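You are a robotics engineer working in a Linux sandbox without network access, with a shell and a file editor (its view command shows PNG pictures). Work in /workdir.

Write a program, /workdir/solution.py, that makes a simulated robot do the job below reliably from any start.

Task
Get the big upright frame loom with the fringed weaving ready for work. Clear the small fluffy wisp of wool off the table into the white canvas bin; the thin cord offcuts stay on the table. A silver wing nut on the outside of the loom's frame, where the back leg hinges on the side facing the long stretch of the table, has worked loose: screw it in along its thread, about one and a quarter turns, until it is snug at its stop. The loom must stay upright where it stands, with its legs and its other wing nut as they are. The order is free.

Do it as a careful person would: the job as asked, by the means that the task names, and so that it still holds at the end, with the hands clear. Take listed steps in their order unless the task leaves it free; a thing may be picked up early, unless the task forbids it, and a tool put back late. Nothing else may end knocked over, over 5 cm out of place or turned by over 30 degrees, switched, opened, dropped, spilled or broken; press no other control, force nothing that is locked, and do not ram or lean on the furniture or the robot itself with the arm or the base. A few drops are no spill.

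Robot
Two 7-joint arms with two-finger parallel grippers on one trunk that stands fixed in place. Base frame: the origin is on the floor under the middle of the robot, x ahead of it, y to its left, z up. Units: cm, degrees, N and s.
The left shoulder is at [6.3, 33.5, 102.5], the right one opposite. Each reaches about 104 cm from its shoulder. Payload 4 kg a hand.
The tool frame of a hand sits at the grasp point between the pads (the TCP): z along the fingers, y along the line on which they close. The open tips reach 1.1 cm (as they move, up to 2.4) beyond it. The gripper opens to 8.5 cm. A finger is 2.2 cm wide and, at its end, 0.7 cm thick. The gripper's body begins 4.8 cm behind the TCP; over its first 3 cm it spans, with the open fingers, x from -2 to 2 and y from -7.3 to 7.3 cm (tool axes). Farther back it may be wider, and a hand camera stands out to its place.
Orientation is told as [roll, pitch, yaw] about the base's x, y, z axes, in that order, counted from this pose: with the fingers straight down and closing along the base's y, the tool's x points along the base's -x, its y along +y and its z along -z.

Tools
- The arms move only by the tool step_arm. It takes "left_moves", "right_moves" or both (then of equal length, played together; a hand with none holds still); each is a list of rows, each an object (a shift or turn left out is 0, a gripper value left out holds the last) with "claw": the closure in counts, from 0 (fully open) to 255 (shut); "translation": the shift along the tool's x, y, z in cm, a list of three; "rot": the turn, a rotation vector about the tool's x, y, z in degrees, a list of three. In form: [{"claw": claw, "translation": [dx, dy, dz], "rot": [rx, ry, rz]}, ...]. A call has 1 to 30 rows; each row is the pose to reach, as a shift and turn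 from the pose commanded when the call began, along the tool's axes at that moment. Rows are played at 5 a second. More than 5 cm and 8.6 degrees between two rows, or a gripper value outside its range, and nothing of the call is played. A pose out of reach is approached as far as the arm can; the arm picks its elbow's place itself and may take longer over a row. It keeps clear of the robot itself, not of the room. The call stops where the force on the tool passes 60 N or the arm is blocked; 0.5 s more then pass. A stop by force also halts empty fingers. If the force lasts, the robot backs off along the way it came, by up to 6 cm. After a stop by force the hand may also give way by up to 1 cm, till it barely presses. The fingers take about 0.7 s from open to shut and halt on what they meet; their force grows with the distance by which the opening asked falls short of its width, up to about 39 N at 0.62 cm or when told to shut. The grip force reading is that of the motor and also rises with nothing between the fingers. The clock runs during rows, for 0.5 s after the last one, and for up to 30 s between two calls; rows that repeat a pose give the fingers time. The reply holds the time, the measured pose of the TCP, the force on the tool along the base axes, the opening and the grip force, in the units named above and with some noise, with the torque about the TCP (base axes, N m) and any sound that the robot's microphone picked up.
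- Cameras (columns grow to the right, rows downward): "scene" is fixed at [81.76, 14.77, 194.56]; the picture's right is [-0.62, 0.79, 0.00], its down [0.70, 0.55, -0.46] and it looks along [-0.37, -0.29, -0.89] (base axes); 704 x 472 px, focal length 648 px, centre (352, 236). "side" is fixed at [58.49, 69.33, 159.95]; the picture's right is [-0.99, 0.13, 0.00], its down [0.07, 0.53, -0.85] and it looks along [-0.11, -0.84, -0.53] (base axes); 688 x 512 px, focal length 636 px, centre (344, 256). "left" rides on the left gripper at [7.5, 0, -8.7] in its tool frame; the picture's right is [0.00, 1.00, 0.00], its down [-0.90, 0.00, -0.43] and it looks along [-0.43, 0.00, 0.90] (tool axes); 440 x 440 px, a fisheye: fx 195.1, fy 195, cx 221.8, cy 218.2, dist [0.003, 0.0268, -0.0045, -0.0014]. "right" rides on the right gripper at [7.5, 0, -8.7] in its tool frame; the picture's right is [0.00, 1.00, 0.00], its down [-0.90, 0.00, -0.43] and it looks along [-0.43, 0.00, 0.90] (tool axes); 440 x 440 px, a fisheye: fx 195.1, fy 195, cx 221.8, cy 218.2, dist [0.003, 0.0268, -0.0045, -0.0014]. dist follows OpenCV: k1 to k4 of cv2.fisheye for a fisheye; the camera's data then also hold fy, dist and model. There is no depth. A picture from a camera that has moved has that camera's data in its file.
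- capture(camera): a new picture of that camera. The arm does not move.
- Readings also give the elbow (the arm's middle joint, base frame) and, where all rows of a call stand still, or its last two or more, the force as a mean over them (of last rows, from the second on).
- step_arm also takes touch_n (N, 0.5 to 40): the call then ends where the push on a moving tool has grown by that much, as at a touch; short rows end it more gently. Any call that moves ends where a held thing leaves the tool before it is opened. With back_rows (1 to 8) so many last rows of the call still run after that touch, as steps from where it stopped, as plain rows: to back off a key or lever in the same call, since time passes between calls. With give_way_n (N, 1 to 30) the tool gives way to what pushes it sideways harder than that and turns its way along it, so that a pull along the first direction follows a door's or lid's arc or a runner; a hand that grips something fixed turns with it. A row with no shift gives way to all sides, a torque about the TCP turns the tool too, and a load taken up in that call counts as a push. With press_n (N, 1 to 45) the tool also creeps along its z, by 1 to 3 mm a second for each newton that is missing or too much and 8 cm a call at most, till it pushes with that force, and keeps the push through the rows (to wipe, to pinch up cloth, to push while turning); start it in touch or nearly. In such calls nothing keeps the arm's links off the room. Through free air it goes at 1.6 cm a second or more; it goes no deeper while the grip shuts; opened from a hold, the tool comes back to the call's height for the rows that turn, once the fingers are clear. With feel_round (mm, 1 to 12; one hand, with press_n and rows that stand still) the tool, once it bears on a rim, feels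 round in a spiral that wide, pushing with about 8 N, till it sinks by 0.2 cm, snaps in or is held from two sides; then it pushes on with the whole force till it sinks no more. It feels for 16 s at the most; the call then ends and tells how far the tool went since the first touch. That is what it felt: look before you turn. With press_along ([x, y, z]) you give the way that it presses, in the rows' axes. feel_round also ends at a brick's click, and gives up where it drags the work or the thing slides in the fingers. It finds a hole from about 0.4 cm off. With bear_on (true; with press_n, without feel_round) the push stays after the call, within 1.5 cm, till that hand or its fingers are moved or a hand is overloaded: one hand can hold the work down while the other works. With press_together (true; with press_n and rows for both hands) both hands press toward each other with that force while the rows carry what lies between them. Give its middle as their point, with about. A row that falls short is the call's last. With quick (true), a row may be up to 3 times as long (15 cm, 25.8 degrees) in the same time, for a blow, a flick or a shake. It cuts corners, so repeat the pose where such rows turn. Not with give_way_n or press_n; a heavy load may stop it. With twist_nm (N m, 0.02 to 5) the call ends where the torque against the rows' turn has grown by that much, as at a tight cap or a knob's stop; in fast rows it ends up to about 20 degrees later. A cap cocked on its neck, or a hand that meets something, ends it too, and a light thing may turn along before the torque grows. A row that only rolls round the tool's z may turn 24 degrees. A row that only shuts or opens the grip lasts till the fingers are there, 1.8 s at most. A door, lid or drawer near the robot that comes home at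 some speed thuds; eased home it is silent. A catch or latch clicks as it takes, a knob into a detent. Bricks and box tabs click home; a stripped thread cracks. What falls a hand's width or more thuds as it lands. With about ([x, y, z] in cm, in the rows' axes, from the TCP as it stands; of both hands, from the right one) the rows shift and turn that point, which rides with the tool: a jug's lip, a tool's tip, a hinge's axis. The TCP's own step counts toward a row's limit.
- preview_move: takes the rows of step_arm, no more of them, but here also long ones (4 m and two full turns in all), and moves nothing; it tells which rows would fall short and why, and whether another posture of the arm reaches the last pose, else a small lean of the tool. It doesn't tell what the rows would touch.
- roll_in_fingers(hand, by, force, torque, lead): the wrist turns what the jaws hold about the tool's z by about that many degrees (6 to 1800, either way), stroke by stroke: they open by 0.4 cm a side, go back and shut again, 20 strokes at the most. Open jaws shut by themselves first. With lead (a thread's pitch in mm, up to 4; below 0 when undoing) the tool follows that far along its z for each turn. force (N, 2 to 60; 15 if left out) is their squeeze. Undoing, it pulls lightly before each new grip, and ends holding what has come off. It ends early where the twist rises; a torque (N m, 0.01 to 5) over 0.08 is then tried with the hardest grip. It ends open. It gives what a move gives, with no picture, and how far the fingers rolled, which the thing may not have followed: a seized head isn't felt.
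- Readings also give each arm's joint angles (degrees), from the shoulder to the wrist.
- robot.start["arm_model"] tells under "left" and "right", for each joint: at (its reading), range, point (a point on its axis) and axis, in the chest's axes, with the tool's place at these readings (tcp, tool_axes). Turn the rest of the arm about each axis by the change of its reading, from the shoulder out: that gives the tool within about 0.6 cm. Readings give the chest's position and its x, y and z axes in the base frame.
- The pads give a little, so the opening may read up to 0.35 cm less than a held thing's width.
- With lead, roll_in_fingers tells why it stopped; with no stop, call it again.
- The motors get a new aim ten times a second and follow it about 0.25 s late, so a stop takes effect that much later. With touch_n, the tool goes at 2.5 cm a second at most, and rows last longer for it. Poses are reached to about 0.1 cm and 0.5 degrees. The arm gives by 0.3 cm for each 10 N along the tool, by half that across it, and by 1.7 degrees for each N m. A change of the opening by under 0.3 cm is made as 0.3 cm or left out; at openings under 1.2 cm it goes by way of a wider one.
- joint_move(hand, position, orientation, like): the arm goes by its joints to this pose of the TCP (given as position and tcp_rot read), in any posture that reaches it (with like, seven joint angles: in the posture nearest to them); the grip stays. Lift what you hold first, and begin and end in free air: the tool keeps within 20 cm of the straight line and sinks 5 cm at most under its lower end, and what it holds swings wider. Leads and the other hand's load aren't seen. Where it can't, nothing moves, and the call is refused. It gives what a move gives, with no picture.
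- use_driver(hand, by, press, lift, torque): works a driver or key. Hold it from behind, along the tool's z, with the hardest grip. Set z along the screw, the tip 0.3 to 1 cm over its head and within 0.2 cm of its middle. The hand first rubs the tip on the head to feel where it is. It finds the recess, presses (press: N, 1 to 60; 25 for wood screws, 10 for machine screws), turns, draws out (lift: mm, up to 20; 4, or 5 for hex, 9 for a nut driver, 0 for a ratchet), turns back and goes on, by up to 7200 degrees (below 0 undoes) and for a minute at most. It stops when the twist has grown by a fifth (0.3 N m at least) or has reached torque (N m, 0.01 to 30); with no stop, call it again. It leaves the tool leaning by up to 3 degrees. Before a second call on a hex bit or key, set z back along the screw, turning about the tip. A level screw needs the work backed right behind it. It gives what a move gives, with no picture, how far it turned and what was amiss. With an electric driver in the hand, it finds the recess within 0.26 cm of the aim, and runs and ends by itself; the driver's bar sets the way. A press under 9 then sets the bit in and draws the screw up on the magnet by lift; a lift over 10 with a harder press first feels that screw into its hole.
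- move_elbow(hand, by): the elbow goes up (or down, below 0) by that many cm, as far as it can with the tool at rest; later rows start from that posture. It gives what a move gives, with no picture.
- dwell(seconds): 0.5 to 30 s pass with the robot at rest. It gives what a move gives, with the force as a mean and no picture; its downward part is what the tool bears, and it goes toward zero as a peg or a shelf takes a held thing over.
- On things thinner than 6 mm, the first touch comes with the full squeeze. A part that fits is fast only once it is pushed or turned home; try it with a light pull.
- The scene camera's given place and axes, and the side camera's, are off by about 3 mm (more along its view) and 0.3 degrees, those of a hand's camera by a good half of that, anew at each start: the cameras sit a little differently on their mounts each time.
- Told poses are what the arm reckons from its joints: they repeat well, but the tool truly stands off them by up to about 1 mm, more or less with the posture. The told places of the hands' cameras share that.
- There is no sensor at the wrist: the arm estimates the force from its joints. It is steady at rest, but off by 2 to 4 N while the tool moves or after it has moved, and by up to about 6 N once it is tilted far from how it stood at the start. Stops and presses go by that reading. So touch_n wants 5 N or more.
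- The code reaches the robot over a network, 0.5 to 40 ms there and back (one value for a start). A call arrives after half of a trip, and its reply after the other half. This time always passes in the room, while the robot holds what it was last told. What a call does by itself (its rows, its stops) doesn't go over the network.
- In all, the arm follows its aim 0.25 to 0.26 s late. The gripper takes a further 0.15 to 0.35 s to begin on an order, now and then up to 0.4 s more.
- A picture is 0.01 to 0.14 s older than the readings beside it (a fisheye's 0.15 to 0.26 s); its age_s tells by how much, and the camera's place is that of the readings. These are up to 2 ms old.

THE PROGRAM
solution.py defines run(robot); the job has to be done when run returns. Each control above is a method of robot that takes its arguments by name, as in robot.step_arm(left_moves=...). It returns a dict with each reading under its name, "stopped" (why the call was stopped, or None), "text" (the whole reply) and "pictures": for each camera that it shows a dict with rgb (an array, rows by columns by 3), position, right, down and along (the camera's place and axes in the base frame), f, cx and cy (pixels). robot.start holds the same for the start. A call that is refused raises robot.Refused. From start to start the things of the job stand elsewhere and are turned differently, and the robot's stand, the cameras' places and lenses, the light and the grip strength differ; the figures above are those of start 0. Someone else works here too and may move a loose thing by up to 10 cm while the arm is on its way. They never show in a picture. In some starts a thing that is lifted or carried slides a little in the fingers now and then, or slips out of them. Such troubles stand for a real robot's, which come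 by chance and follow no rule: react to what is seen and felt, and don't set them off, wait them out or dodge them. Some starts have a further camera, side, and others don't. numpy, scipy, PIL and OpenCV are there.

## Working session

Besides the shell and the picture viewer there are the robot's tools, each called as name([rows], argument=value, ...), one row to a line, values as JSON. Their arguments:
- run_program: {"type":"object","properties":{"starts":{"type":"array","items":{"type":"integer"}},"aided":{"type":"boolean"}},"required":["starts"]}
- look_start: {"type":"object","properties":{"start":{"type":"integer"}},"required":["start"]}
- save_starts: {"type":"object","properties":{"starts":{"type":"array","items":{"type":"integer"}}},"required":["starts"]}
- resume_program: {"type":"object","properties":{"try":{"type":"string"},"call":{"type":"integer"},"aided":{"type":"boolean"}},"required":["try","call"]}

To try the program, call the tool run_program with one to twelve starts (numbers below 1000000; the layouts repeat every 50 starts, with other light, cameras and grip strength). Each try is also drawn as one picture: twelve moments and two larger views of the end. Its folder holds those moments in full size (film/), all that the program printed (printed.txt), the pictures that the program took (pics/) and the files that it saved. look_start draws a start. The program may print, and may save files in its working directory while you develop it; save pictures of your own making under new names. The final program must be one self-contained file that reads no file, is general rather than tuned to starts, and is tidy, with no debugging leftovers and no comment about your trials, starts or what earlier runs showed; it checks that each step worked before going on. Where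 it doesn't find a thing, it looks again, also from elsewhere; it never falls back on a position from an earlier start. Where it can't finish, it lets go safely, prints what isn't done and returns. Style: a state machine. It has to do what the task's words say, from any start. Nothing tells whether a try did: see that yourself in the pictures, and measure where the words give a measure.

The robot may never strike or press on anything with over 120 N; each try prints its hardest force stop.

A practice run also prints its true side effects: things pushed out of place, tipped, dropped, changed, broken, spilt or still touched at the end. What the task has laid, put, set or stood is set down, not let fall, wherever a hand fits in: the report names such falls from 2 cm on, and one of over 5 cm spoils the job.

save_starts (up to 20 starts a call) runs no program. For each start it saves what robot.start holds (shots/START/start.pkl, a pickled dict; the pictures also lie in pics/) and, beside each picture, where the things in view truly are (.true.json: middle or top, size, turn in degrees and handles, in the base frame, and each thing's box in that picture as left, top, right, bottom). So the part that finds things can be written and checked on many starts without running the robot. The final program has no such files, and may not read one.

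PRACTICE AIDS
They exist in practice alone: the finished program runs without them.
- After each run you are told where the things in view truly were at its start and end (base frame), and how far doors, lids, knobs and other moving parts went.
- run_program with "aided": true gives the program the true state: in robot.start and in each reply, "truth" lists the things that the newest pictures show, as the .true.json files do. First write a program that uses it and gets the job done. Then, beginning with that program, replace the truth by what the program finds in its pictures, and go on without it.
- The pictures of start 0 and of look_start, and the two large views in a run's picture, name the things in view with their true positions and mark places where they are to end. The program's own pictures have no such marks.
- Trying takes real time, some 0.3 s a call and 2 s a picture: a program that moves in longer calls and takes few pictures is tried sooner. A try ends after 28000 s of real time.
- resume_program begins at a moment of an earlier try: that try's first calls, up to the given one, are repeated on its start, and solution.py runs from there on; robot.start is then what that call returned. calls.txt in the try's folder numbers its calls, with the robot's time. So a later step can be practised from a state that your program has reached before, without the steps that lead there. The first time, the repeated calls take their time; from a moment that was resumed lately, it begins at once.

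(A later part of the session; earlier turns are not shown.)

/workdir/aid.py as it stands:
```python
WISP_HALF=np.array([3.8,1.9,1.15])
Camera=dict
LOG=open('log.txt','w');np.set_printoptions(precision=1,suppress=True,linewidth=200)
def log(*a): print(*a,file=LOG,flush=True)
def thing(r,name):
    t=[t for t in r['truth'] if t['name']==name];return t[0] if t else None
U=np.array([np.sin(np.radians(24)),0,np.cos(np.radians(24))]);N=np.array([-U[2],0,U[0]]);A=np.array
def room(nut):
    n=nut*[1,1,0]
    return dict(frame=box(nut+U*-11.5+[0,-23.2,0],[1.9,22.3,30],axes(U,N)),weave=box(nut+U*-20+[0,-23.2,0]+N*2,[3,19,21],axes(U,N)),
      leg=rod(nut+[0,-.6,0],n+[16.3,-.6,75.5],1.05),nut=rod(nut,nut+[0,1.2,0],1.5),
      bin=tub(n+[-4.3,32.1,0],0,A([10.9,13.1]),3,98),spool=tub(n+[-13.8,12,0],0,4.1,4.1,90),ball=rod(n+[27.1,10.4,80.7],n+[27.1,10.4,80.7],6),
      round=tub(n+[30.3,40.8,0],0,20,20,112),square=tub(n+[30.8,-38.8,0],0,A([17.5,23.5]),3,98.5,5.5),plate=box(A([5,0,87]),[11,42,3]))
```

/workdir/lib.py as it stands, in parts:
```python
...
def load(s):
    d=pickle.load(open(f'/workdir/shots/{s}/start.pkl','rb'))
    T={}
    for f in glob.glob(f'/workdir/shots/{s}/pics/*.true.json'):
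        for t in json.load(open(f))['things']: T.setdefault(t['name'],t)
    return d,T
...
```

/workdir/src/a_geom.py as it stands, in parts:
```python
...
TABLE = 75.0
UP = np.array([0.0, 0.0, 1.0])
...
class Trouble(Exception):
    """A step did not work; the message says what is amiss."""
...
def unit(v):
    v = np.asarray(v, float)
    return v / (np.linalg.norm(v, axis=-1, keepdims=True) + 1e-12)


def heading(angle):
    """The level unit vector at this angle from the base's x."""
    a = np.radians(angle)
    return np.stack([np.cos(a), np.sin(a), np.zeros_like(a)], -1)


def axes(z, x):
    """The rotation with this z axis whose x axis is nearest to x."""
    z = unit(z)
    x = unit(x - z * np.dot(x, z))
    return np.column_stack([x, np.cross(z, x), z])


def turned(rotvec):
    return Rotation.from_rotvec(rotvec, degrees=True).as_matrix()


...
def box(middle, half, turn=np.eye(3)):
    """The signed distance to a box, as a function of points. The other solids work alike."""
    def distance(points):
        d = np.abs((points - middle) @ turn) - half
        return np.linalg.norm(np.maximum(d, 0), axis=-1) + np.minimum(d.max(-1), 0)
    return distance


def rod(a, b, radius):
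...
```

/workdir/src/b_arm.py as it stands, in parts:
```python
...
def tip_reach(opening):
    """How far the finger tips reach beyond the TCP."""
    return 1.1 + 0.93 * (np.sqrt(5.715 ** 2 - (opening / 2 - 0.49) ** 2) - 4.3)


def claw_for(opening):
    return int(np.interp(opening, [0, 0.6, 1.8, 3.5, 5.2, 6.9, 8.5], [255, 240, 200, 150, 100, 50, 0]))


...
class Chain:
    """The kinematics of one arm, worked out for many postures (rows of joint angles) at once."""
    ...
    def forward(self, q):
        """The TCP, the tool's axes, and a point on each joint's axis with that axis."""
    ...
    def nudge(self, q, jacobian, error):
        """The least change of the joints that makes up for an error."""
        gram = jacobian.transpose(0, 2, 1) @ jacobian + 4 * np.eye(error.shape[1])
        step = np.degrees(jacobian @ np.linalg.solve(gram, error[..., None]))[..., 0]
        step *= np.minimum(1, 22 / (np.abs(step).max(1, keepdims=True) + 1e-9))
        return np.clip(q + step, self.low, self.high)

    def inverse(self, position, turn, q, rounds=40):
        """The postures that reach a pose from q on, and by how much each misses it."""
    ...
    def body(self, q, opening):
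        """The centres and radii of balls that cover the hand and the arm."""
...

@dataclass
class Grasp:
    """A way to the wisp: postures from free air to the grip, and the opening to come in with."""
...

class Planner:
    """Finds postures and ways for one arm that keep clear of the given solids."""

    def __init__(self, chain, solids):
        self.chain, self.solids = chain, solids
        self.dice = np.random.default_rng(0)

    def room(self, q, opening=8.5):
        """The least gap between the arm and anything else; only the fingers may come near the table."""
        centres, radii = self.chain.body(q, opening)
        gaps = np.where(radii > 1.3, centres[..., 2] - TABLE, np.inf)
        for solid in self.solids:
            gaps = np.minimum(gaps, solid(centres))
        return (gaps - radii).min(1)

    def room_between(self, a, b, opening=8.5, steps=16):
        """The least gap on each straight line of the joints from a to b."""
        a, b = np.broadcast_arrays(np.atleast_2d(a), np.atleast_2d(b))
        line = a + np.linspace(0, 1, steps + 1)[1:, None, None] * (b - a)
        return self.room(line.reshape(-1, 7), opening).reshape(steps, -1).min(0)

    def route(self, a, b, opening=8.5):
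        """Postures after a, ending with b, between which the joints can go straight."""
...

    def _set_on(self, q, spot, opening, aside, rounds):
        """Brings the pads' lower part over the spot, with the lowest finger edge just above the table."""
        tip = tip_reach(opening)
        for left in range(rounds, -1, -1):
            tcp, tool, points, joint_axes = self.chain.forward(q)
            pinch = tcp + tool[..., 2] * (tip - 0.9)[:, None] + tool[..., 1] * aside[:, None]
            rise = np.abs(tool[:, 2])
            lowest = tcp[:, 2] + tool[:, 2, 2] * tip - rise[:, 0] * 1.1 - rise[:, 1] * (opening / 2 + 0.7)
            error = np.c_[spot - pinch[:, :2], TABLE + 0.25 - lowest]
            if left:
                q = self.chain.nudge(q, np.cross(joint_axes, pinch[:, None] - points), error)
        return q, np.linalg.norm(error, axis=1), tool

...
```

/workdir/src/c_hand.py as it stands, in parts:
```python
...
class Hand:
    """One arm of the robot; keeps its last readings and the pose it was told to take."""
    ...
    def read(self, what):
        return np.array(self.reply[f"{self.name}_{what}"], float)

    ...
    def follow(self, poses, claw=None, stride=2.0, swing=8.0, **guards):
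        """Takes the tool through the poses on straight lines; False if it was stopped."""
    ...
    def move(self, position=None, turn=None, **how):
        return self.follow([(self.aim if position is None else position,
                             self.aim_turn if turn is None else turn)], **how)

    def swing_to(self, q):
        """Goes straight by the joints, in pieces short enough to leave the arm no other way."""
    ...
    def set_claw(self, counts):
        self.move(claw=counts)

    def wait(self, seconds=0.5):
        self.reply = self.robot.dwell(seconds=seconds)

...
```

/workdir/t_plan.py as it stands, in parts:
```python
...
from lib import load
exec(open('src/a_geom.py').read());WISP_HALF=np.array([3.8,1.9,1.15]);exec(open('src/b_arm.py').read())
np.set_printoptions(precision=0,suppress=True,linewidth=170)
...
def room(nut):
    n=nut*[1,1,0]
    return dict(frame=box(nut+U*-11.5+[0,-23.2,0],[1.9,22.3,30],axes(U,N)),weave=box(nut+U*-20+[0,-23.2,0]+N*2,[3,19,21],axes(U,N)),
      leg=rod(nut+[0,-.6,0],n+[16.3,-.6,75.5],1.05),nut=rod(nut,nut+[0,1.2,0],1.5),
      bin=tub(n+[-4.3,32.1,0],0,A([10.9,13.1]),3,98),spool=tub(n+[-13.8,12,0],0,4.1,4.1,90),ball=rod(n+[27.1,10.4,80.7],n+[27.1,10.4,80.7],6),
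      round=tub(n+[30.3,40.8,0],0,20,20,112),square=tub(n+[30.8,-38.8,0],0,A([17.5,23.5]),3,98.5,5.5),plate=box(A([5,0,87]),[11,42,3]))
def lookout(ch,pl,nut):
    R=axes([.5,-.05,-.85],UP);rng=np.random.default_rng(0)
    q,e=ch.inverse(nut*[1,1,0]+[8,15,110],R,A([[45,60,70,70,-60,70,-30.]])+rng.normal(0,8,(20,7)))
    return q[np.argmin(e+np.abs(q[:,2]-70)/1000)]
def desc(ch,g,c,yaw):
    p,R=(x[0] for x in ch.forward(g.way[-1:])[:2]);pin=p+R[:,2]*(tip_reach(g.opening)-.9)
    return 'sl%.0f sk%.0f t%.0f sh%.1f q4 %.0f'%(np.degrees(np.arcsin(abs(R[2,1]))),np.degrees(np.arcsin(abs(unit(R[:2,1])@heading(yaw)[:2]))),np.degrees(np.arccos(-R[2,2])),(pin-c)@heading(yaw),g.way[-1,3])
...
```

```bash
cd /workdir; python3 - <<'E'
s=open('src/b_arm.py').read()
a=s.index("@dataclass\nclass Grasp");b=s.index("class Planner")
s=s[:a]+'''def lowest_edge(tool, opening):
    """Where the lowest edge of the finger tips lies, from the TCP."""
    opening = np.asarray(opening)[..., None]
    return (tool[..., 2] * tip_reach(opening) - tool[..., 0] * 1.1 * np.clip(8 * tool[..., 2:, 0], -1, 1)
            - tool[..., 1] * (opening / 2 + 0.6) * np.sign(tool[..., 2:, 1]))


@dataclass
class Reach:
    """A planned contact with the wisp: postures from free air down to it, and from there out again."""
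    way_in: np.ndarray
    way_out: np.ndarray
    opening: float
    drags: bool


'''+s[b:]
a=s.index("    def _set_on(")
s=s[:a]+'''    def _bring(self, q, target, offset_of, rounds):
        """Changes the postures the least so that a point of the hand comes to the target."""
        for left in range(rounds, -1, -1):
            tcp, tool, points, joint_axes = self.chain.forward(q)
            point = tcp + offset_of(tool)
            if left:
                q = self.chain.nudge(q, np.cross(joint_axes, point[:, None] - points), target - point)
        return q, np.linalg.norm(target - point, axis=1), tool

    def _ease(self, q, opening, miss, tool):
        """The merit of postures for their room, their reach and an unstrained wrist."""
        room = self.room(q, opening)
        tilt = np.degrees(np.arccos(np.clip(-tool[:, 2, 2], -1, 1)))
        return (np.minimum(room, 1.2) + np.minimum(room - 0.5, 0) + 0.3 * np.clip(room - 1.2, 0, 2)
                - 5 * np.maximum(miss - 0.1, 0) - 0.5 * (tilt / 60) ** 2
                - 0.1 * np.maximum(-30 - q[:, 5], 0) - 0.1 * np.maximum(np.abs(q[:, 4]) - 125, 0))

    def _rate_grips(self, genes, wisp, rounds):
        """A good grip closes level and across the wisp's middle, with the finger tips just above the table."""
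        opening, shift, aside = np.clip(genes[:, :3], [4.6, -2.4, -2], [8.4, 2.4, 2]).T
        along = heading(wisp.yaw)

        def pinch(tool):
            between = tool[..., 2] * (tip_reach(opening) - 0.9)[:, None] + tool[..., 1] * aside[:, None]
            return np.c_[between[:, :2], lowest_edge(tool, opening)[:, 2]]

        spot = np.r_[wisp.middle[:2], TABLE + 0.25] + shift[:, None] * along
        q, miss, tool = self._bring(genes[:, 3:], spot, pinch, rounds)
        slope = np.degrees(np.arcsin(np.clip(np.abs(tool[:, 2, 1]), 0, 1)))
        closing = unit(tool[..., 1] * [1, 1, 0])
        skew = np.degrees(np.arcsin(np.clip(np.abs(closing @ along), 0, 1)))
        outline = heading(np.arange(0, 360, 10)) * WISP_HALF @ turned(UP * wisp.yaw).T - shift[:, None, None] * along
        across = np.einsum("nki,ni->nk", outline, closing) + aside[:, None]
        beside = np.einsum("nki,ni->nk", outline, np.cross(closing, UP))
        play = opening / 2 - np.where(np.abs(beside) < 1.5, np.abs(across), 0).max(1)
        merit = (self._ease(q, opening, miss, tool) - 1.5 * np.maximum(0.7 - play, 0) - 0.5 * (slope / 10) ** 2
                 - np.interp(skew, [0, 30, 50, 65], [0, 0.1, 0.4, 1.1])
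                 - 0.5 * (shift / 2) ** 2 - 0.05 * opening - 0.2 * np.abs(aside))
        return np.c_[merit, opening, shift, aside, q]

    def _rate_presses(self, genes, wisp, rounds):
        """A press only needs one finger tip sunk into the top of the wisp."""
        opening, shift, aside = np.clip(genes[:, :3], [0, -1.5, 0], [8.4, 1.5, 0]).T
        spot = np.r_[wisp.middle[:2], TABLE + 1.3] + shift[:, None] * heading(wisp.yaw)
        q, miss, tool = self._bring(genes[:, 3:], spot, lambda tool: lowest_edge(tool, opening), rounds)
        level = np.maximum(0.15 - np.abs(tool[:, 2, 1]), 0)
        return np.c_[self._ease(q, opening, miss, tool) - 0.15 * shift ** 2 - 10 * level, opening, shift, aside, q]

    def _breed(self, rate, wisp, tribes=18, count=70, keep=8):
        """Breeds contacts in separate tribes, each beginning with its own roll of the wrist.

        A row holds the merit, the opening, the shifts along and across the wisp, and the posture.
        """
        reach = wisp.middle - self.chain.points[1]
        bearing = np.degrees(np.arctan2(reach[1], reach[0])) * self.chain.axes[0, 2]
        genes = self.dice.uniform(-1, 1, (tribes, 3 * count, 10)) * [1.5, 2, 0.8, 20, 25, 120, 25, 100, 40, 10]
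        genes += [6.8, 0, 0, bearing, 80, 0, 40, 0, 60, 0]
        genes[..., 9] += np.linspace(-160, 160, tribes)[:, None]
        pool = np.empty((tribes, 0, 11))
        for generation in range(40):
            rated = rate(genes.reshape(-1, 10), wisp, 3 if generation else 12)
            pool = np.concatenate([pool, rated.reshape(tribes, -1, 11)], 1)
            pool = np.take_along_axis(pool, np.argsort(-pool[..., :1], 1)[:, :keep], 1)
            genes = pool[:, self.dice.integers(keep, size=count), 1:]
            vigour = 0.95 ** generation * self.dice.uniform(0.1, 1, (tribes, count, 1))
            genes += vigour * self.dice.normal(size=genes.shape) * [1.2, 1.2, 0.7, 6, 6, 20, 12, 20, 14, 18]
        return pool.reshape(-1, 11)

    def _grow(self, contacts, lookout, flat_steps=0, beam=60, children=14, stride=2.0):
        """Grows ways from the contacts, in strides of the tool, till the joints can go straight to the lookout.

        The first flat_steps keep the finger tip at its height; the next three only lift the tool.
        """
        ways, opening, cost = contacts[:, None, 4:], contacts[:, 1], -8 * contacts[:, 0]
        goal = self.chain.forward(lookout[None])[0]
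        motion = np.zeros((len(contacts), 6))
        for step in range(-flat_steps, 30):
            ways, opening, cost, before = (np.repeat(x, children, 0) for x in (ways, opening, cost, motion))
            tcp, tool = self.chain.forward(ways[:, -1])[:2]
            motion = before + self.dice.normal(size=before.shape) * [0.4, 0.4, 0.4, 1.8, 1.8, 1.8]
            if step < 0:
                motion[:, 2] = 0
            elif step < 3:
                lift = motion[:, :3] + (UP - tool[..., 2]) * (0.2 if step else 0.7)
                motion = np.c_[lift - tool[..., 1] * np.sum(lift * tool[..., 1], 1, keepdims=True), 0 * lift]
            motion = np.c_[unit(motion[:, :3]), np.clip(motion[:, 3:], -4, 4)]
            next_tool = turned(motion[:, 3:]) @ tool
            tip = tcp + lowest_edge(tool, opening) + stride * motion[:, :3]
            target = tip - lowest_edge(next_tool, opening)
            q, miss = self.chain.inverse(target, next_tool, ways[:, -1], 4)
            room = self.room(q, opening)
            cost = (cost + 3 * np.maximum(np.clip(1.4 + 0.2 * step, 1.4, 4.5) - room, 0) ** 2
                    + 25 * np.maximum(0.9 - room, 0) + 30 * np.maximum(miss - 0.1, 0)
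                    + (4.0 if step < 0 else 0.6) * np.sum((motion - before)[:, :3] ** 2, 1)
                    + 0.004 * np.sum((q - ways[:, -1]) ** 2, 1))
            if step < 0:
                ahead = -3 * np.minimum(self.openness(tip), 8)
                cost += 0.3 * ahead + 5 * np.maximum(3.5 - self.gap(tip), 0)
            else:
                ahead = 0.4 * np.linalg.norm(target - goal, axis=1) - 1.2 * np.minimum(room, 6)
                cost += 8 * np.maximum(TABLE + min(1.3 + 1.1 * step, 2.9 + 0.3 * step) - tip[:, 2], 0)
            keep = np.argsort(cost + ahead)[:beam]
            ways = np.concatenate([ways, q[:, None]], 1)[keep]
            opening, cost, motion = opening[keep], cost[keep], motion[keep]
            if step >= 5 and room[keep[0]] > 4.5 and self.room_between(ways[0, -1], lookout, opening[0])[0] > 4:
                return ways[0], opening[0]
        raise Trouble("the arm finds no way to the wisp")

    def openness(self, spots):
        """How freely a hand that leans back toward its shoulder could stand on these spots of the table."""
        lean = unit(0.6 * unit((self.chain.points[1] - spots) * [1, 1, 0]) + UP)
        return self.gap(spots[:, None] + lean[:, None] * np.arange(4.0, 17, 3)[:, None]).min(1)

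    def reach(self, wisp, lookout, may_drag):
        """Plans a grip on the wisp or, where no grip is good, a drag that takes it into the open."""
        grips = self._breed(self._rate_grips, wisp)
        self.best = grips[:, 0].max()
        if grips[:, 0].max() > -0.8 or not may_drag:
            way, opening = self._grow(grips, lookout)
            return Reach(way[::-1], way, opening, False)
        way_out, opening = self._grow(self._breed(self._rate_presses, wisp), lookout, flat_steps=4)
        way, _ = self._grow(np.tile(np.r_[0, opening, 0, 0, way_out[0]], (40, 1)), lookout)
        return Reach(way[::-1], way_out, opening, True)

'''
a=s.index("    def room(self");b=s.index("    def room_between")
s=s[:a]+'''    def gap(self, points):
        return np.min([solid(points) for solid in self.solids], 0)

    def room(self, q, opening=8.5):
        """The least gap between the arm and anything else; only the fingers may come near the table."""
        centres, radii = self.chain.body(q, opening)
        over_table = np.where(radii > 1.3, centres[..., 2] - TABLE, np.inf)
        return (np.minimum(self.gap(centres), over_table) - radii).min(1)

'''+s[b:]
open('src/b_arm.py','w').write(s)
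for f in('t_plan.py','aid.py'):
    s=open(f).read()
    s=s.replace("leg=rod(nut+[0,-.6,0],n+[16.3,-.6,75.5],1.05)","leg=box(nut+N[[2,1,0]]*20+[0,-.6,0],[.9,.6,21.4],axes(N[[2,1,0]],UP))")
    open(f,'w').write(s)
s=open('t_plan.py').read()
a=s.index("def desc")
s=s[:a]+'''from types import SimpleNamespace as NS
def desc(ch,g,c,yaw):
    p,R=(x[0] for x in ch.forward(g.way_in[-1:])[:2]);pin=p+R[:,2]*(tip_reach(g.opening)-.9)
    return 'sl%.0f sk%.0f t%.0f sh%.1f'%(np.degrees(np.arcsin(abs(R[2,1]))),np.degrees(np.arcsin(abs(unit(R[:2,1])@heading(yaw)[:2]))),np.degrees(np.arccos(-R[2,2])),(pin-c)@heading(yaw))
if __name__=='__main__':
  for s in map(int,sys.argv[1:]):
    d,T=load(s);nut=np.array(T['left wing nut']['pivot']);w=T['wisp of wool'];c=np.array(w['centre']);S=room(nut)
    ch=Chain(d,'right');pl=Planner(ch,list(S.values()));lo=lookout(ch,pl,nut)
    try:
      for k in range(3):
        t=time.time();g=pl.reach(NS(middle=c,yaw=w['yaw']),lo,True);f=lambda way,n:' '.join('%.1f'%x for x in pl.room(way,g.opening)[:n])
        print('%2d'%s,'m%.1f %.0fs w%.1f'%(pl.best,time.time()-t,g.opening),f(g.way_in[::-1],5),desc(ch,g,c,w['yaw']),end=' ')
        if not g.drags: print(flush=True);break
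        p,R=ch.forward(g.way_out[[0,4]])[:2];dd=np.diff(p+lowest_edge(R,[g.opening]*2),axis=0)[0];print('DRAG',f(g.way_out,8),dd);c=c+dd*.75
    except Trouble as e: print(s,e)
'''
open('t_plan.py','w').write(s)
E
export OMP_NUM_THREADS=1 OPENBLAS_NUM_THREADS=1; time ((python3 t_plan.py 3 5 11 12 17 19 20 21 >/tmp/o1 &  python3 t_plan.py 22 23 25 26 27 30 32 33 4 28 31>/tmp/o2; wait); cat /tmp/o1 /tmp/o2)
```

```text
22 m-1.1 7s w7.1 2.6 2.8 2.6 2.5 2.7 sl39 sk33 t39 sh-1.3 DRAG 2.6 1.7 1.8 2.0 1.8 1.8 1.7 1.5 [-6. -6.  0.]
22 m-0.1 3s w8.2 1.5 1.9 2.3 2.2 2.6 sl8 sk50 t33 sh-0.5 
23 m-7.4 7s w8.1 -1.7 -1.1 -0.2 0.9 1.9 sl8 sk29 t53 sh0.9 DRAG -1.7 -1.4 -0.6 -0.1 0.0 0.8 1.3 2.0 [ 3. -8.  0.]
23 m-3.6 7s w8.4 0.2 0.6 1.1 1.6 3.1 sl9 sk43 t58 sh3.4 DRAG 0.2 0.5 1.1 1.6 1.2 1.9 2.5 3.1 [-3. -7.  0.]
23 m-0.7 3s w7.9 0.6 0.8 1.3 1.9 2.8 sl1 sk51 t55 sh0.1 
25 m-0.3 3s w8.4 2.7 2.6 3.0 3.0 3.4 sl3 sk77 t26 sh-0.0 
26 m0.2 3s w7.5 0.9 1.2 1.2 0.7 1.5 sl3 sk29 t28 sh-1.1 
27 m0.1 3s w8.2 1.4 1.4 1.5 1.0 1.1 sl6 sk51 t27 sh0.4 
30 m-0.8 3s w8.2 1.2 1.5 1.6 1.5 1.9 sl10 sk60 t24 sh0.2 
32 m-2.0 6s w5.1 1.2 1.3 0.9 0.5 1.2 sl9 sk73 t27 sh-2.9 DRAG 1.2 1.5 2.0 2.1 2.0 2.7 3.7 4.1 [ 6. -5. -0.]
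32 m-0.6 3s w8.4 1.8 2.4 3.0 3.5 4.0 sl5 sk67 t43 sh-0.0 
33 m-0.3 3s w8.4 1.2 1.6 2.0 2.5 3.2 sl10 sk49 t36 sh0.9 
 4 m0.0 3s w7.0 1.2 2.1 2.6 3.2 3.7 sl10 sk30 t38 sh-0.7 
28 m0.1 3s w7.6 1.0 1.3 1.4 1.7 2.1 sl5 sk48 t22 sh0.1 
 3 m1.0 3s w5.3 1.4 1.9 1.5 1.0 2.1 sl1 sk6 t3 sh-0.4 
 5 m-6.5 7s w8.4 -0.9 -0.0 0.7 0.8 1.5 sl9 sk48 t38 sh3.0 DRAG -0.9 -0.5 0.4 0.9 1.2 1.7 2.3 3.1 [ 5. -6.  0.]
 5 m-2.8 7s w8.4 1.1 1.5 2.2 2.9 3.6 sl13 sk60 t49 sh4.0 DRAG 1.1 1.3 1.9 1.6 1.7 2.4 3.2 3.7 [-1. -8.  0.]
 5 m-1.4 7s w7.7 2.2 2.7 3.2 3.8 4.7 sl9 sk79 t50 sh4.3 DRAG 2.2 2.5 2.6 2.6 2.8 3.1 3.7 4.3 [-6. -5. -0.]
11 m0.6 3s w6.3 1.2 1.3 1.0 0.4 1.4 sl3 sk3 t18 sh0.9 
12 m-2.3 7s w7.9 1.5 1.2 0.8 0.5 1.2 sl9 sk85 t24 sh-4.6 DRAG 1.5 1.6 1.7 1.8 1.8 1.8 2.0 2.5 [-2. -8. -0.]
12 m-1.0 6s w8.3 2.6 2.6 2.4 2.2 2.1 sl18 sk67 t42 sh-3.9 DRAG 2.6 2.4 2.2 2.4 2.0 2.6 2.5 2.5 [ 7.  4. -0.]
12 m-0.7 3s w8.4 2.1 2.5 2.6 2.4 2.1 sl2 sk88 t34 sh-0.0 
17 m0.7 3s w5.5 1.1 1.5 1.2 1.0 1.7 sl3 sk7 t19 sh-0.7 
19 m-2.2 7s w8.4 1.4 1.7 1.6 1.2 1.3 sl14 sk86 t35 sh4.7 DRAG 1.4 1.5 1.9 2.0 1.7 3.1 3.6 3.7 [ 8.  1. -0.]
19 m-0.4 3s w8.4 0.8 1.3 1.8 1.7 2.0 sl5 sk50 t35 sh0.9 
20 m1.1 3s w6.0 2.2 2.7 3.0 2.9 2.9 sl3 sk24 t17 sh-0.0 
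21 m-3.9 7s w8.4 0.2 1.0 1.3 1.2 2.0 sl9 sk35 t38 sh-1.5 DRAG 0.2 0.5 0.8 1.3 2.0 2.5 3.1 3.8 [ 2. -8. -0.]
21 m-0.4 3s w7.2 0.7 1.2 1.7 2.2 2.4 sl4 sk42 t41 sh0.5 
real	1m10.884s
user	2m7.700s
sys	0m0.706s
```

```bash
cd /workdir; python3 - <<'E'
s=open('src/b_arm.py').read()
s=s.replace("elif step < 3:","elif step < 2:").replace("the next three only lift","the next two only lift")
s=s.replace("TABLE + min(1.3 + 1.1 * step, 2.9 + 0.3 * step)","TABLE + min(1.3 + 1.0 * step, 2.6 + 0.3 * step)")
s=s.replace("ahead = -3 * np.minimum(self.openness(tip), 8)","ahead = -3 * self.openness(tip)")
a=s.index("    def openness");b=s.index("    def reach(")
s=s[:a]+'''    def openness(self, spots):
        """How freely a hand that leans back toward its shoulder could stand on these spots of the table."""
        back = (self.chain.points[1] - spots) * [1, 1, 0]
        far = np.maximum(np.linalg.norm(back, axis=1) - 70, 0)
        lean = unit((0.3 + far / 30)[:, None] * unit(back) + UP)
        gap = self.gap(spots[:, None] + lean[:, None] * np.arange(4.0, 17, 3)[:, None]).min(1)
        return np.minimum(gap, 9) - 0.2 * far

'''+s[b:]
s=s.replace("grips[:, 0].max() > -0.8","grips[:, 0].max() > -1.4")
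open('src/b_arm.py','w').write(s)
E
cat > /tmp/e.py <<'E'
from types import SimpleNamespace as NS
def run(robot):
    r=robot.start;nut=A(thing(r,'left wing nut')['pivot']);n=nut*[1,1,0];S=room(nut)
    L,H=Hand(robot,'left'),Hand(robot,'right');last=[thing(r,'wisp of wool')]
    def st(tag):
        stop=H.reply['stopped'];H.wait();c=robot.capture(camera='right');w=thing(c,'wisp of wool');b=thing(c,'ball of cotton rope')
        if w: last[0]=w
        log(tag,(stop or '')[:50],H.position-n,'F',H.read('wrist_force'),'w',H.opening,w and (A(w['centre'])-n,w['yaw'],w['tilt']),b and b['centre'][1]-n[1]-10.4>.15 and (A(b['centre'])-n,b['yaw'],b['tilt']) or '')
        if b: S['ball']=rod(A(b['centre']),A(b['centre']),6)
    q=L.joints;q[0]-=75;L.swing_to(q)
    pl=Planner(H.chain,list(S.values()))
    q,e=H.chain.inverse(n+[8,15,110],axes([.5,-.05,-.85],UP),A([[58,51,71,45,-39,77,-20.]]));lo=q[0]
    for k in range(6):
        for q in pl.route(H.joints,lo): H.swing_to(q)
        st('lookout');w=last[0];pl.solids=list(S.values())
        g=pl.reach(NS(middle=A(w['centre']),yaw=w['yaw']),lo,k<3)
        P,T=H.chain.forward(g.way_in)[:2];poses=list(zip(P,T));R=T[-1]
        log('plan m%.1f room %.1f w%.1f drag'%(pl.best,pl.room(g.way_in,g.opening).min(),g.opening),g.drags,'sl%.0f sk%.0f'%(np.degrees(np.arcsin(abs(R[2,1]))),np.degrees(np.arcsin(abs(unit(R[:2,1])@heading(w['yaw'])[:2])))))
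        H.set_claw(claw_for(g.opening));H.swing_to(g.way_in[0])
        if not H.follow(poses[1:-3],touch_n=12): st('BUMP')
        H.wait();H.follow(poses[-3:],stride=1,touch_n=12);st('down')
        out=list(zip(*H.chain.forward(g.way_out)[:2]))[1:]
        if g.drags:
            H.follow(out[:4],stride=1);st('dragged');H.follow(out[4:]);continue
        p0=H.aim
        def at(w):
            p=p0-R[:,2]*(tip_reach(w)-tip_reach(g.opening));p[2]=TABLE+.15-lowest_edge(R,w)[2];return p
        for w in np.linspace(g.opening,3.4,int((g.opening-3.4)/1.3)+2)[1:]: H.move(at(w),claw=claw_for(w))
        H.move(at(2.6),claw=255);H.set_claw(255);st('shut')
        if H.opening<.8: H.move(H.aim+UP*.8,claw=claw_for(min(g.opening,5)))
        H.follow(out);st('out')
        if .8<H.opening<4.4 and H.read('grasp_force')>10: break
    else: return
    R=axes(-UP,[0,1,0]);top=n+[-4.3,32.8,106]
    q,e=H.chain.inverse(top,R,lo[None])
    for q in pl.route(H.joints,q[0],2): H.swing_to(q)
    H.move(top-UP*9);H.wait();H.move(top-UP*18,stride=.4,touch_n=6);st('touch')
    H.move(H.aim+UP*.3);H.set_claw(claw_for(min(8.4,H.opening*2.3+1)));st('open');H.move(top);H.wait(2);st('up')
E
cat src/a_geom.py src/b_arm.py src/c_hand.py aid.py /tmp/e.py > solution.py
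```

```text
(no output)
```

run_program(starts=[5,23,19,22], aided=true)

```text
start 5: the program ran to its end; ended at 205 s after 111 calls; force stops 1, the hardest at 60 N; side effects: none; picture: runs/017_start5/film.png
truly, at the start (base frame, cm): wisp of wool middle [94.2, -9.2, 76.1], turned -120.0 degrees; left wing nut middle [56.4, -18.8, 112.8], turned to 450.0 degrees (shut 0.0, open 450.0); chunky yarn ball middle [52.2, 5.2, 91.8], turned -90.0 degrees; frame loom middle [51.8, -42.5, 102.8], turned -90.0 degrees; left loom leg middle [64.0, -19.9, 95.0], turned to 48.0 degrees (shut 0.0, open 80.0); cotton warp spool middle [42.6, -7.3, 82.5], turned -90.0 degrees; canvas storage bin middle [52.1, 12.8, 86.5], turned -90.0 degrees; cotton fringe cord middle [37.2, -28.1, 80.8]; cotton fringe cord middle [37.0, -26.3, 80.3]; cotton fringe cord middle [36.8, -24.3, 79.8]; cotton fringe cord middle [37.3, -29.0, 81.0]
truly, at the end (base frame, cm): wisp of wool middle [53.8, 12.4, 91.0], turned -82.0 degrees; left wing nut middle [57.7, -20.9, 111.9], turned to 450.0 degrees (shut 0.0, open 450.0); chunky yarn ball middle [52.2, 5.2, 91.8], turned -90.0 degrees; canvas storage bin middle [52.1, 12.8, 86.5], turned -90.0 degrees; coil of white roving middle [51.6, 9.8, 82.5], turned -90.0 degrees; bundle of black silk middle [79.7, 17.9, 96.4], turned -110.0 degrees; cotton warp spool middle [42.6, -7.3, 82.5], turned -90.0 degrees; bamboo cane middle [43.0, -1.7, 75.6], turned -90.0 degrees; cord offcut middle [59.1, -5.2, 75.4]; cord offcut middle [66.8, 0.2, 75.1]; small olive skein middle [86.3, 23.3, 95.8], turned -65.0 degrees; cord offcut middle [61.8, -6.5, 75.3]; bundle of olive silk middle [88.4, 12.0, 97.6], turned -70.0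 degrees; cord offcut middle [57.1, -10.5, 75.4]; cord offcut middle [64.1, -8.6, 75.5]; cord offcut middle [53.8, -11.7, 75.4]
truly, parts that move: left wing nut turns from 0 (shut) to 450 (open) degrees: 450 at the start, 450 to 450 on the way, 450 at the end; left loom leg turns from 0 (shut) to 80 (open) degrees: 48 at the start, 48 to 54.2 on the way, 54.2 at the end

start 23: the program ran to its end; ended at 196 s after 110 calls; force stops 1, the hardest at 60 N; side effects: rope ball was pushed out of place; canvas bin was pushed out of place; loom was pushed out of place; loom leg left was changed; canvas bin is still touched; picture: runs/017_start23/film.png
truly, at the start (base frame, cm): wisp of wool middle [100.1, -11.2, 76.1], turned -147.0 degrees; left wing nut middle [61.4, -18.8, 112.8], turned to 450.0 degrees (shut 0.0, open 450.0); frame loom middle [56.8, -42.5, 102.8], turned -90.0 degrees; chunky yarn ball middle [57.2, 5.2, 91.8], turned -90.0 degrees
truly, at the end (base frame, cm): wisp of wool middle [57.2, 5.8, 76.1], turned -148.0 degrees; canvas storage bin top [45.8, 17.7, 75.9], turned -103.0 degrees; left wing nut middle [64.0, -21.7, 111.3], turned to 450.0 degrees (shut 0.0, open 450.0); chunky yarn ball middle [44.5, 9.9, 91.8], turned -103.0 degrees; canvas storage bin middle [45.9, 17.5, 86.5], turned -103.0 degrees; coil of white roving middle [45.0, 14.5, 82.5], turned -103.0 degrees; cotton warp spool middle [47.6, -7.3, 82.5], turned -90.0 degrees; bamboo cane middle [48.0, -1.7, 75.6], turned -90.0 degrees; cord offcut middle [64.1, -5.2, 75.4]; cord offcut middle [71.8, 0.2, 75.1]; cord offcut middle [66.8, -6.5, 75.3]; cord offcut middle [62.1, -10.5, 75.4]; cord offcut middle [58.8, -11.7, 75.4]; cord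 offcut middle [69.1, -8.6, 75.5]; bundle of black silk middle [84.7, 17.9, 96.4], turned -110.0 degrees; ball of cotton rope middle [82.1, -2.5, 80.9], turned -141.0 degrees
truly, parts that move: left wing nut turns from 0 (shut) to 450 (open) degrees: 450 at the start, 450 to 450 on the way, 450 at the end; left loom leg turns from 0 (shut) to 80 (open) degrees: 48 at the start, 48 to 57.9 on the way, 57.9 at the end

start 19: the program crashed; ended at 17 s after 7 calls; force stops 0; side effects: none; picture: runs/017_start19/film.png
truly, at the start (base frame, cm): wisp of wool middle [78.0, -23.2, 76.1], turned 7.0 degrees; left wing nut middle [61.4, -13.8, 112.8], turned to 450.0 degrees (shut 0.0, open 450.0); frame loom middle [56.8, -37.5, 102.8], turned -90.0 degrees; chunky yarn ball middle [57.2, 10.2, 91.8], turned -90.0 degrees; cotton fringe cord middle [42.2, -23.1, 80.8]; cotton fringe cord middle [42.3, -24.0, 81.0]; cotton fringe cord middle [42.0, -21.3, 80.3]; cotton fringe cord middle [42.1, -26.1, 80.9]; cotton fringe cord middle [41.8, -19.3, 79.8]
truly, at the end (base frame, cm): wisp of wool middle [78.0, -23.2, 76.1], turned 7.0 degrees; left wing nut middle [61.4, -13.8, 112.8], turned to 450.0 degrees (shut 0.0, open 450.0); left loom leg middle [69.0, -14.9, 95.0], turned to 48.0 degrees (shut 0.0, open 80.0); chunky yarn ball middle [57.2, 10.2, 91.8], turned -90.0 degrees; bundle of black silk middle [84.7, 22.9, 96.4], turned -110.0 degrees; bundle of olive silk middle [93.4, 17.0, 97.6], turned -70.0 degrees; coil of white roving middle [56.6, 14.8, 82.5], turned -90.0 degrees; canvas storage bin middle [57.1, 17.8, 86.5], turned -90.0 degrees; cord offcut middle [69.1, -3.6, 75.5]; cord offcut middle [66.8, -1.5, 75.3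]; cord offcut middle [64.1, -0.2, 75.4]; ball of cotton rope middle [88.5, -3.9, 80.7], turned -90.0 degrees; cotton warp spool middle [47.6, -2.3, 82.5], turned -90.0 degrees; cord offcut middle [62.1, -5.5, 75.4]; cord offcut middle [58.8, -6.7, 75.4]; small olive skein middle [91.3, 28.3, 95.8], turned -65.0 degrees
truly, parts that move: left wing nut turns from 0 (shut) to 450 (open) degrees: 450 at the start, 450 to 450 on the way, 450 at the end; left loom leg turns from 0 (shut) to 80 (open) degrees: 48 at the start, 48 to 48 on the way, 48 at the end
Traceback (most recent call last):
  File "solution.py", line 463, in run
    g=pl.reach(NS(middle=A(w['centre']),yaw=w['yaw']),lo,k<3)
  File "solution.py", line 347, in reach
    way_out, opening = self._grow(self._breed(self._rate_presses, wisp), lookout, flat_steps=4)
                       ~~~~~~~~~~^^^^^^^^^^^^^^^^^^^^^^^^^^^^^^^^^^^^^^^^^^^^^^^^^^^^^^^^^^^^^^
  File "solution.py", line 330, in _grow
    raise Trouble("the arm finds no way to the wisp")
<run_path>.Trouble: the arm finds no way to the wisp

start 22: the program ran to its end; ended at 63 s after 41 calls; force stops 0; side effects: canvas bin was pushed out of place; picture: runs/017_start22/film.png
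truly, at the start (base frame, cm): wisp of wool middle [84.9, -16.8, 76.1], turned -158.0 degrees; left wing nut middle [56.4, -13.8, 112.8], turned to 450.0 degrees (shut 0.0, open 450.0); frame loom middle [51.8, -37.5, 102.8], turned -90.0 degrees; chunky yarn ball middle [52.2, 10.2, 91.8], turned -90.0 degrees; left loom leg middle [64.0, -14.9, 95.0], turned to 48.0 degrees (shut 0.0, open 80.0); cotton warp spool middle [42.6, -2.3, 82.5], turned -90.0 degrees; cotton fringe cord middle [37.2, -23.1, 80.8]; cotton fringe cord middle [37.3, -24.0, 81.0]; cotton fringe cord middle [37.0, -21.3, 80.3]; cotton fringe cord middle [36.8, -19.3, 79.8]; canvas storage bin middle [52.1, 17.8, 86.5], turned -90.0 degrees; coil of white roving middle [51.6, 14.8, 82.5], turned -90.0 degrees; cotton fringe cord middle [37.1, -26.1, 80.9]
truly, at the end (base frame, cm): wisp of wool middle [57.6, 11.2, 76.1], turned -180.0 degrees; canvas storage bin top [41.7, 26.7, 75.9], turned -105.0 degrees; left wing nut middle [56.4, -13.8, 112.8], turned to 450.0 degrees (shut 0.0, open 450.0); chunky yarn ball middle [40.1, 19.1, 91.8], turned -106.0 degrees; coil of white roving middle [40.7, 23.7, 82.5], turned -105.0 degrees; canvas storage bin middle [41.9, 26.5, 86.5], turned -105.0 degrees; cotton warp spool middle [42.6, -2.3, 82.5], turned -90.0 degrees; bamboo cane middle [43.0, 3.3, 75.6], turned -90.0 degrees; cord offcut middle [59.1, -0.2, 75.4]; cord offcut middle [66.8, 5.2, 75.1]; cord offcut middle [61.8, -1.5, 75.3]; cord offcut middle [57.1, -5.5, 75.4]; cord offcut middle [53.8, -6.7, 75.4]; bundle of black silk middle [79.7, 22.9, 96.4], turned -110.0 degrees; cord offcut middle [64.1, -3.6, 75.5]; left loom leg middle [64.0, -14.9, 95.0], turned to 48.0 degrees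 (shut 0.0, open 80.0)
truly, parts that move: left wing nut turns from 0 (shut) to 450 (open) degrees: 450 at the start, 450 to 450 on the way, 450 at the end; left loom leg turns from 0 (shut) to 80 (open) degrees: 48 at the start, 48 to 48 on the way, 48 at the end
```

```bash
cd /workdir; cat > lg.sh <<'E'
n=$(ls runs|tail -1|cut -c1-3); for d in runs/${1:-$n}_*; do echo "== $d"; sed 's/array//g;s/  */ /g' $d/log.txt; done
E
bash lg.sh
```

```text
== runs/017_start19
lookout [ 8. 15. 110.] F [ 1.4 2. -0.1] w 8.51 (([16.6, -8.9, 76.1]), 7.0, 0) 
== runs/017_start22
lookout [ 8. 15. 110.] F [-0.9 -1.1 -1. ] w 8.51 (([28.5, -2.5, 76.1]), -158.0, 0) 
plan m-1.1 room 1.2 w8.4 drag False sl9 sk72
down [28.5 -2.5 77.5] F [-0.1 0.9 0.2] w 8.51 (([28.5, -2.5, 76.1]), -158.0, 0) 
shut [28.1 -2. 78.5] F [0.2 0.1 5.1] w 3.52 (([28.1, -3.1, 75.7]), -155.0, 8) 
out [27.4 0.2 89.5] F [ 0. -0.8 -1.2] w 3.52 (([27.8, -1.4, 86.9]), -162.0, 20) 
touch stopped in row 4 (right hand): the force on the to [-3.6 27.6 95.1] F [1.2 0. 0.9] w 3.52 (([-3.1, 26.7, 92.3]), -28.0, 34) 
open [-3.6 27.5 95.4] F [ 2.3 -2.4 -1. ] w 8.4 (([ 1.2, 25.5, 76.1]), -180.0, 180) 
up [-3.7 27.5 95.5] F [ 1.4 -1.6 -0.9] w 8.4 (([ 1.2, 25.5, 76.1]), -180.0, 180) 
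== runs/017_start23
lookout [ 8. 15. 110.] F [2.3 0.8 0.3] w 8.51 (([38.7, 8.1, 76.1]), -147.0, 0) 
plan m-7.4 room -1.7 w8.2 drag True sl9 sk29
down stopped in row 7 (right hand): the force on the to [39.7 5.1 81.1] F [2.1 0.7 2.4] w 8.26 (([38.7, 8.1, 76.1]), -147.0, 0) (([27. , 11.1, 80.7]), -89.0, 0)
dragged [39.8 -3. 79.1] F [1.2 0.9 0.6] w 8.26 (([38.7, 8. , 76.1]), -148.0, 0) (([27. , 11.2, 80.7]), -89.0, 0)
lookout [ 8. 15. 110.] F [0.4 1.3 0.1] w 8.26 (([38.7, 8. , 76.1]), -148.0, 0) (([27. , 11.2, 80.7]), -89.0, 0)
plan m-6.4 room -1.1 w8.4 drag True sl53 sk78
down [39.8 7.2 81.4] F [ 1. -0.4 7.2] w 8.26 (([38.9, 8.1, 76. ]), -148.0, 0) (([26.9, 11.2, 80.6]), -88.0, 1)
dragged [36.2 0.3 80.8] F [0.7 1.6 1.2] w 8.26 (([38.6, 7.6, 76.1]), -150.0, 0) (([27.7, 10.6, 80.6]), -118.0, 1)
lookout [ 8. 15. 110.] F [1.5 1. 0.9] w 8.26 (([38.6, 7.6, 76.1]), -150.0, 0) 
plan m-7.4 room -1.6 w7.6 drag True sl52 sk82
down stopped in row 6 (right hand): the force on the to [38.8 6.6 82.1] F [2.6 0.8 2.5] w 7.65 (([38.6, 7.6, 76.1]), -150.0, 0) (([27.6, 11.2, 80.6]), -117.0, 1)
dragged [35.1 1.1 80.6] F [ 0.6 -1.6 1.7] w 7.65 (([38.6, 7.6, 76.1]), -150.0, 0) (([28.1, 10.9, 80.6]), -130.0, 1)
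lookout [ 8.1 15. 110. ] F [ 1.1 -0.4 -0.6] w 7.65 (([38.6, 7.6, 76.1]), -150.0, 0) (([28.1, 10.8, 80.7]), -131.0, 0)
plan m-7.5 room -2.8 w8.4 drag False sl9 sk28
down stopped in row 3 (right hand): the force on the to [36.4 5.9 82.4] F [0.8 1.1 1.6] w 8.45 (([38.6, 7.6, 76.1]), -150.0, 0) (([28.2, 10.8, 80.6]), -131.0, 1)
shut [35.8 5.6 79. ] F [ 2.7 -2.3 12.6] w 0.0 (([38.8, 7.8, 76.1]), -149.0, 1) (([27.4, 12.7, 80.1]), -135.0, 5)
out [33.3 5. 92.4] F [1.1 1.5 1.7] w 4.99 (([39.4, 8.7, 76.1]), -153.0, 0) (([25.4, 13.2, 80.7]), -124.0, 0)
lookout [ 8. 15. 109.9] F [1.6 1. 2.3] w 4.96 (([39.4, 8.7, 76.1]), -153.0, 0) (([25.4, 13.2, 80.7]), -124.0, 0)
plan m-3.4 room -0.9 w7.7 drag False sl4 sk22
down [38.7 7.5 77.3] F [ 0.7 -0.7 1.4] w 7.74 (([39.4, 8.7, 76.1]), -153.0, 0) (([25. , 13.3, 80.8]), -129.0, 4)
shut [38. 7.5 77.7] F [ 0.7 -1.4 2.6] w 1.95 (([40.1, 7.6, 76.2]), -172.0, 6) (([24.7, 13.5, 80.8]), -133.0, 1)
out [33.6 6. 91. ] F [2.7 1.2 0.9] w 1.92 (([35.8, 5.3, 89.6]), 170.0, 3) (([24.7, 13.4, 80.7]), -133.0, 0)
touch stopped in row 3 (right hand): the force on the to [-4.1 27.4 95.4] F [1.2 0.1 1. ] w 1.92 (([-4.5, 27.4, 92.8]), -91.0, 55) (([20.7, 16.8, 80.9]), -141.0, 50)
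open [-4.2 27.4 95.7] F [ 3.1 -0.2 1.3] w 5.38 (([-4.2, 25.1, 76.1]), -148.0, 0) (([20.7, 16.8, 80.9]), -141.0, 50)
up [-4.2 27.4 95.6] F [2.7 1. 1. ] w 5.41 (([-4.2, 25.1, 76.1]), -148.0, 0) (([20.7, 16.8, 80.9]), -141.0, 50)
== runs/017_start5
lookout [ 8. 15. 110.] F [ 0.2 0.1 -1.2] w 8.51 (([37.8, 10.1, 76.1]), -120.0, 0) 
plan m-6.5 room -0.9 w8.2 drag True sl9 sk48
down stopped in row 6 (right hand): the force on the to [38.2 6.1 81.3] F [ 1. -1.7 0.2] w 8.51 (([37.8, 10.1, 76.1]), -120.0, 0) 
dragged [42.5 0.2 79.5] F [-1.9 -1.8 -1.1] w 8.24 (([37.8, 10.2, 76.1]), -120.0, 0) 
lookout [ 8. 15. 110.] F [-0.3 -1.1 -0.4] w 8.24 (([37.8, 10.2, 76.1]), -120.0, 0) 
plan m-6.4 room -0.9 w8.4 drag True sl9 sk49
down stopped in row 5 (right hand): the force on the to [37.9 6. 81.6] F [ 0.5 -0.9 1.1] w 8.24 (([37.8, 10.2, 76.1]), -120.0, 0) 
dragged [41.4 -0.7 78.9] F [-0.3 -0.8 -1.6] w 8.24 (([38. , 10.1, 76.1]), -123.0, 0) (([26.6, 10.6, 80.7]), -88.0, 0)
lookout [ 8. 14.9 110. ] F [-1.5 -0.2 -1.6] w 8.24 (([38. , 10.1, 76.1]), -123.0, 0) (([26.6, 10.6, 80.7]), -88.0, 0)
plan m-5.6 room -0.5 w8.3 drag True sl10 sk42
down stopped in row 6 (right hand): the force on the to [38.8 6.6 81.2] F [-0.3 -0.5 1.8] w 8.24 (([38. , 10.1, 76.1]), -123.0, 0) (([26.5, 10.8, 80.7]), -87.0, 0)
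dragged [42.1 0. 79.4] F [-2.6 0.8 -0.8] w 8.24 (([38. , 10. , 76.1]), -123.0, 0) (([26.5, 10.7, 80.7]), -87.0, 0)
lookout [ 8. 15. 110.] F [ 0.8 -0.1 -1.4] w 8.24 (([38. , 10. , 76.1]), -123.0, 0) (([26.5, 10.7, 80.7]), -87.0, 0)
plan m-5.4 room -1.7 w8.3 drag False sl8 sk30
down stopped in row 3 (right hand): the force on the to [37.5 9.6 82.3] F [-0.9 1.3 0.4] w 8.24 (([38. , 10. , 76.1]), -123.0, 0) (([26.5, 10.7, 80.7]), -87.0, 0)
shut [37.1 9.9 78.8] F [-2.8 4. 9.8] w 0.0 (([38.7, 9.7, 75.9]), -126.0, 9) (([24.1, 12.2, 80.7]), -104.0, 0)
out [30.5 6.4 94.9] F [-0.4 -1.2 -2.2] w 5.04 (([38.8, 9.8, 76.1]), -125.0, 0) (([23.5, 12.2, 80.7]), -100.0, 0)
lookout [ 8. 15. 110.] F [-1.8 -0.3 -1.8] w 5.04 (([38.8, 9.8, 76.1]), -125.0, 0) (([23.5, 12.2, 80.7]), -100.0, 0)
plan m-0.7 room 0.6 w8.2 drag False sl8 sk34
down [38.8 9.1 77.5] F [-0.2 1.5 -0.8] w 8.16 (([38.8, 9.8, 76.1]), -125.0, 0) (([23.5, 12.2, 80.7]), -100.0, 0)
shut [38.1 8.9 78. ] F [-2.4 0.5 -1.5] w 2.27 (([39.1, 9.7, 76.1]), -133.0, 2) (([23.5, 12.2, 80.7]), -100.0, 0)
out [28.7 7.4 95.3] F [ 0.8 1.3 -1.6] w 2.27 (([30. , 7.5, 93.9]), -147.0, 14) (([23.5, 12.2, 80.7]), -100.0, 0)
touch stopped in row 10 (right hand): the force on the t [-4.3 32.8 94.2] F [-0.4 -0.4 -0.5] w 2.24 (([-4.4, 32.5, 92.1]), -63.0, 40) 
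open [-4.3 32.8 94.5] F [ 0.7 -0.7 -3.5] w 6.08 (([-2.6, 31.7, 91. ]), -82.0, 90) 
up [ -4.4 32.8 104.9] F [-1.3 -0.5 -2.2] w 6.08 (([-2.6, 31.7, 91. ]), -82.0, 90) 
```

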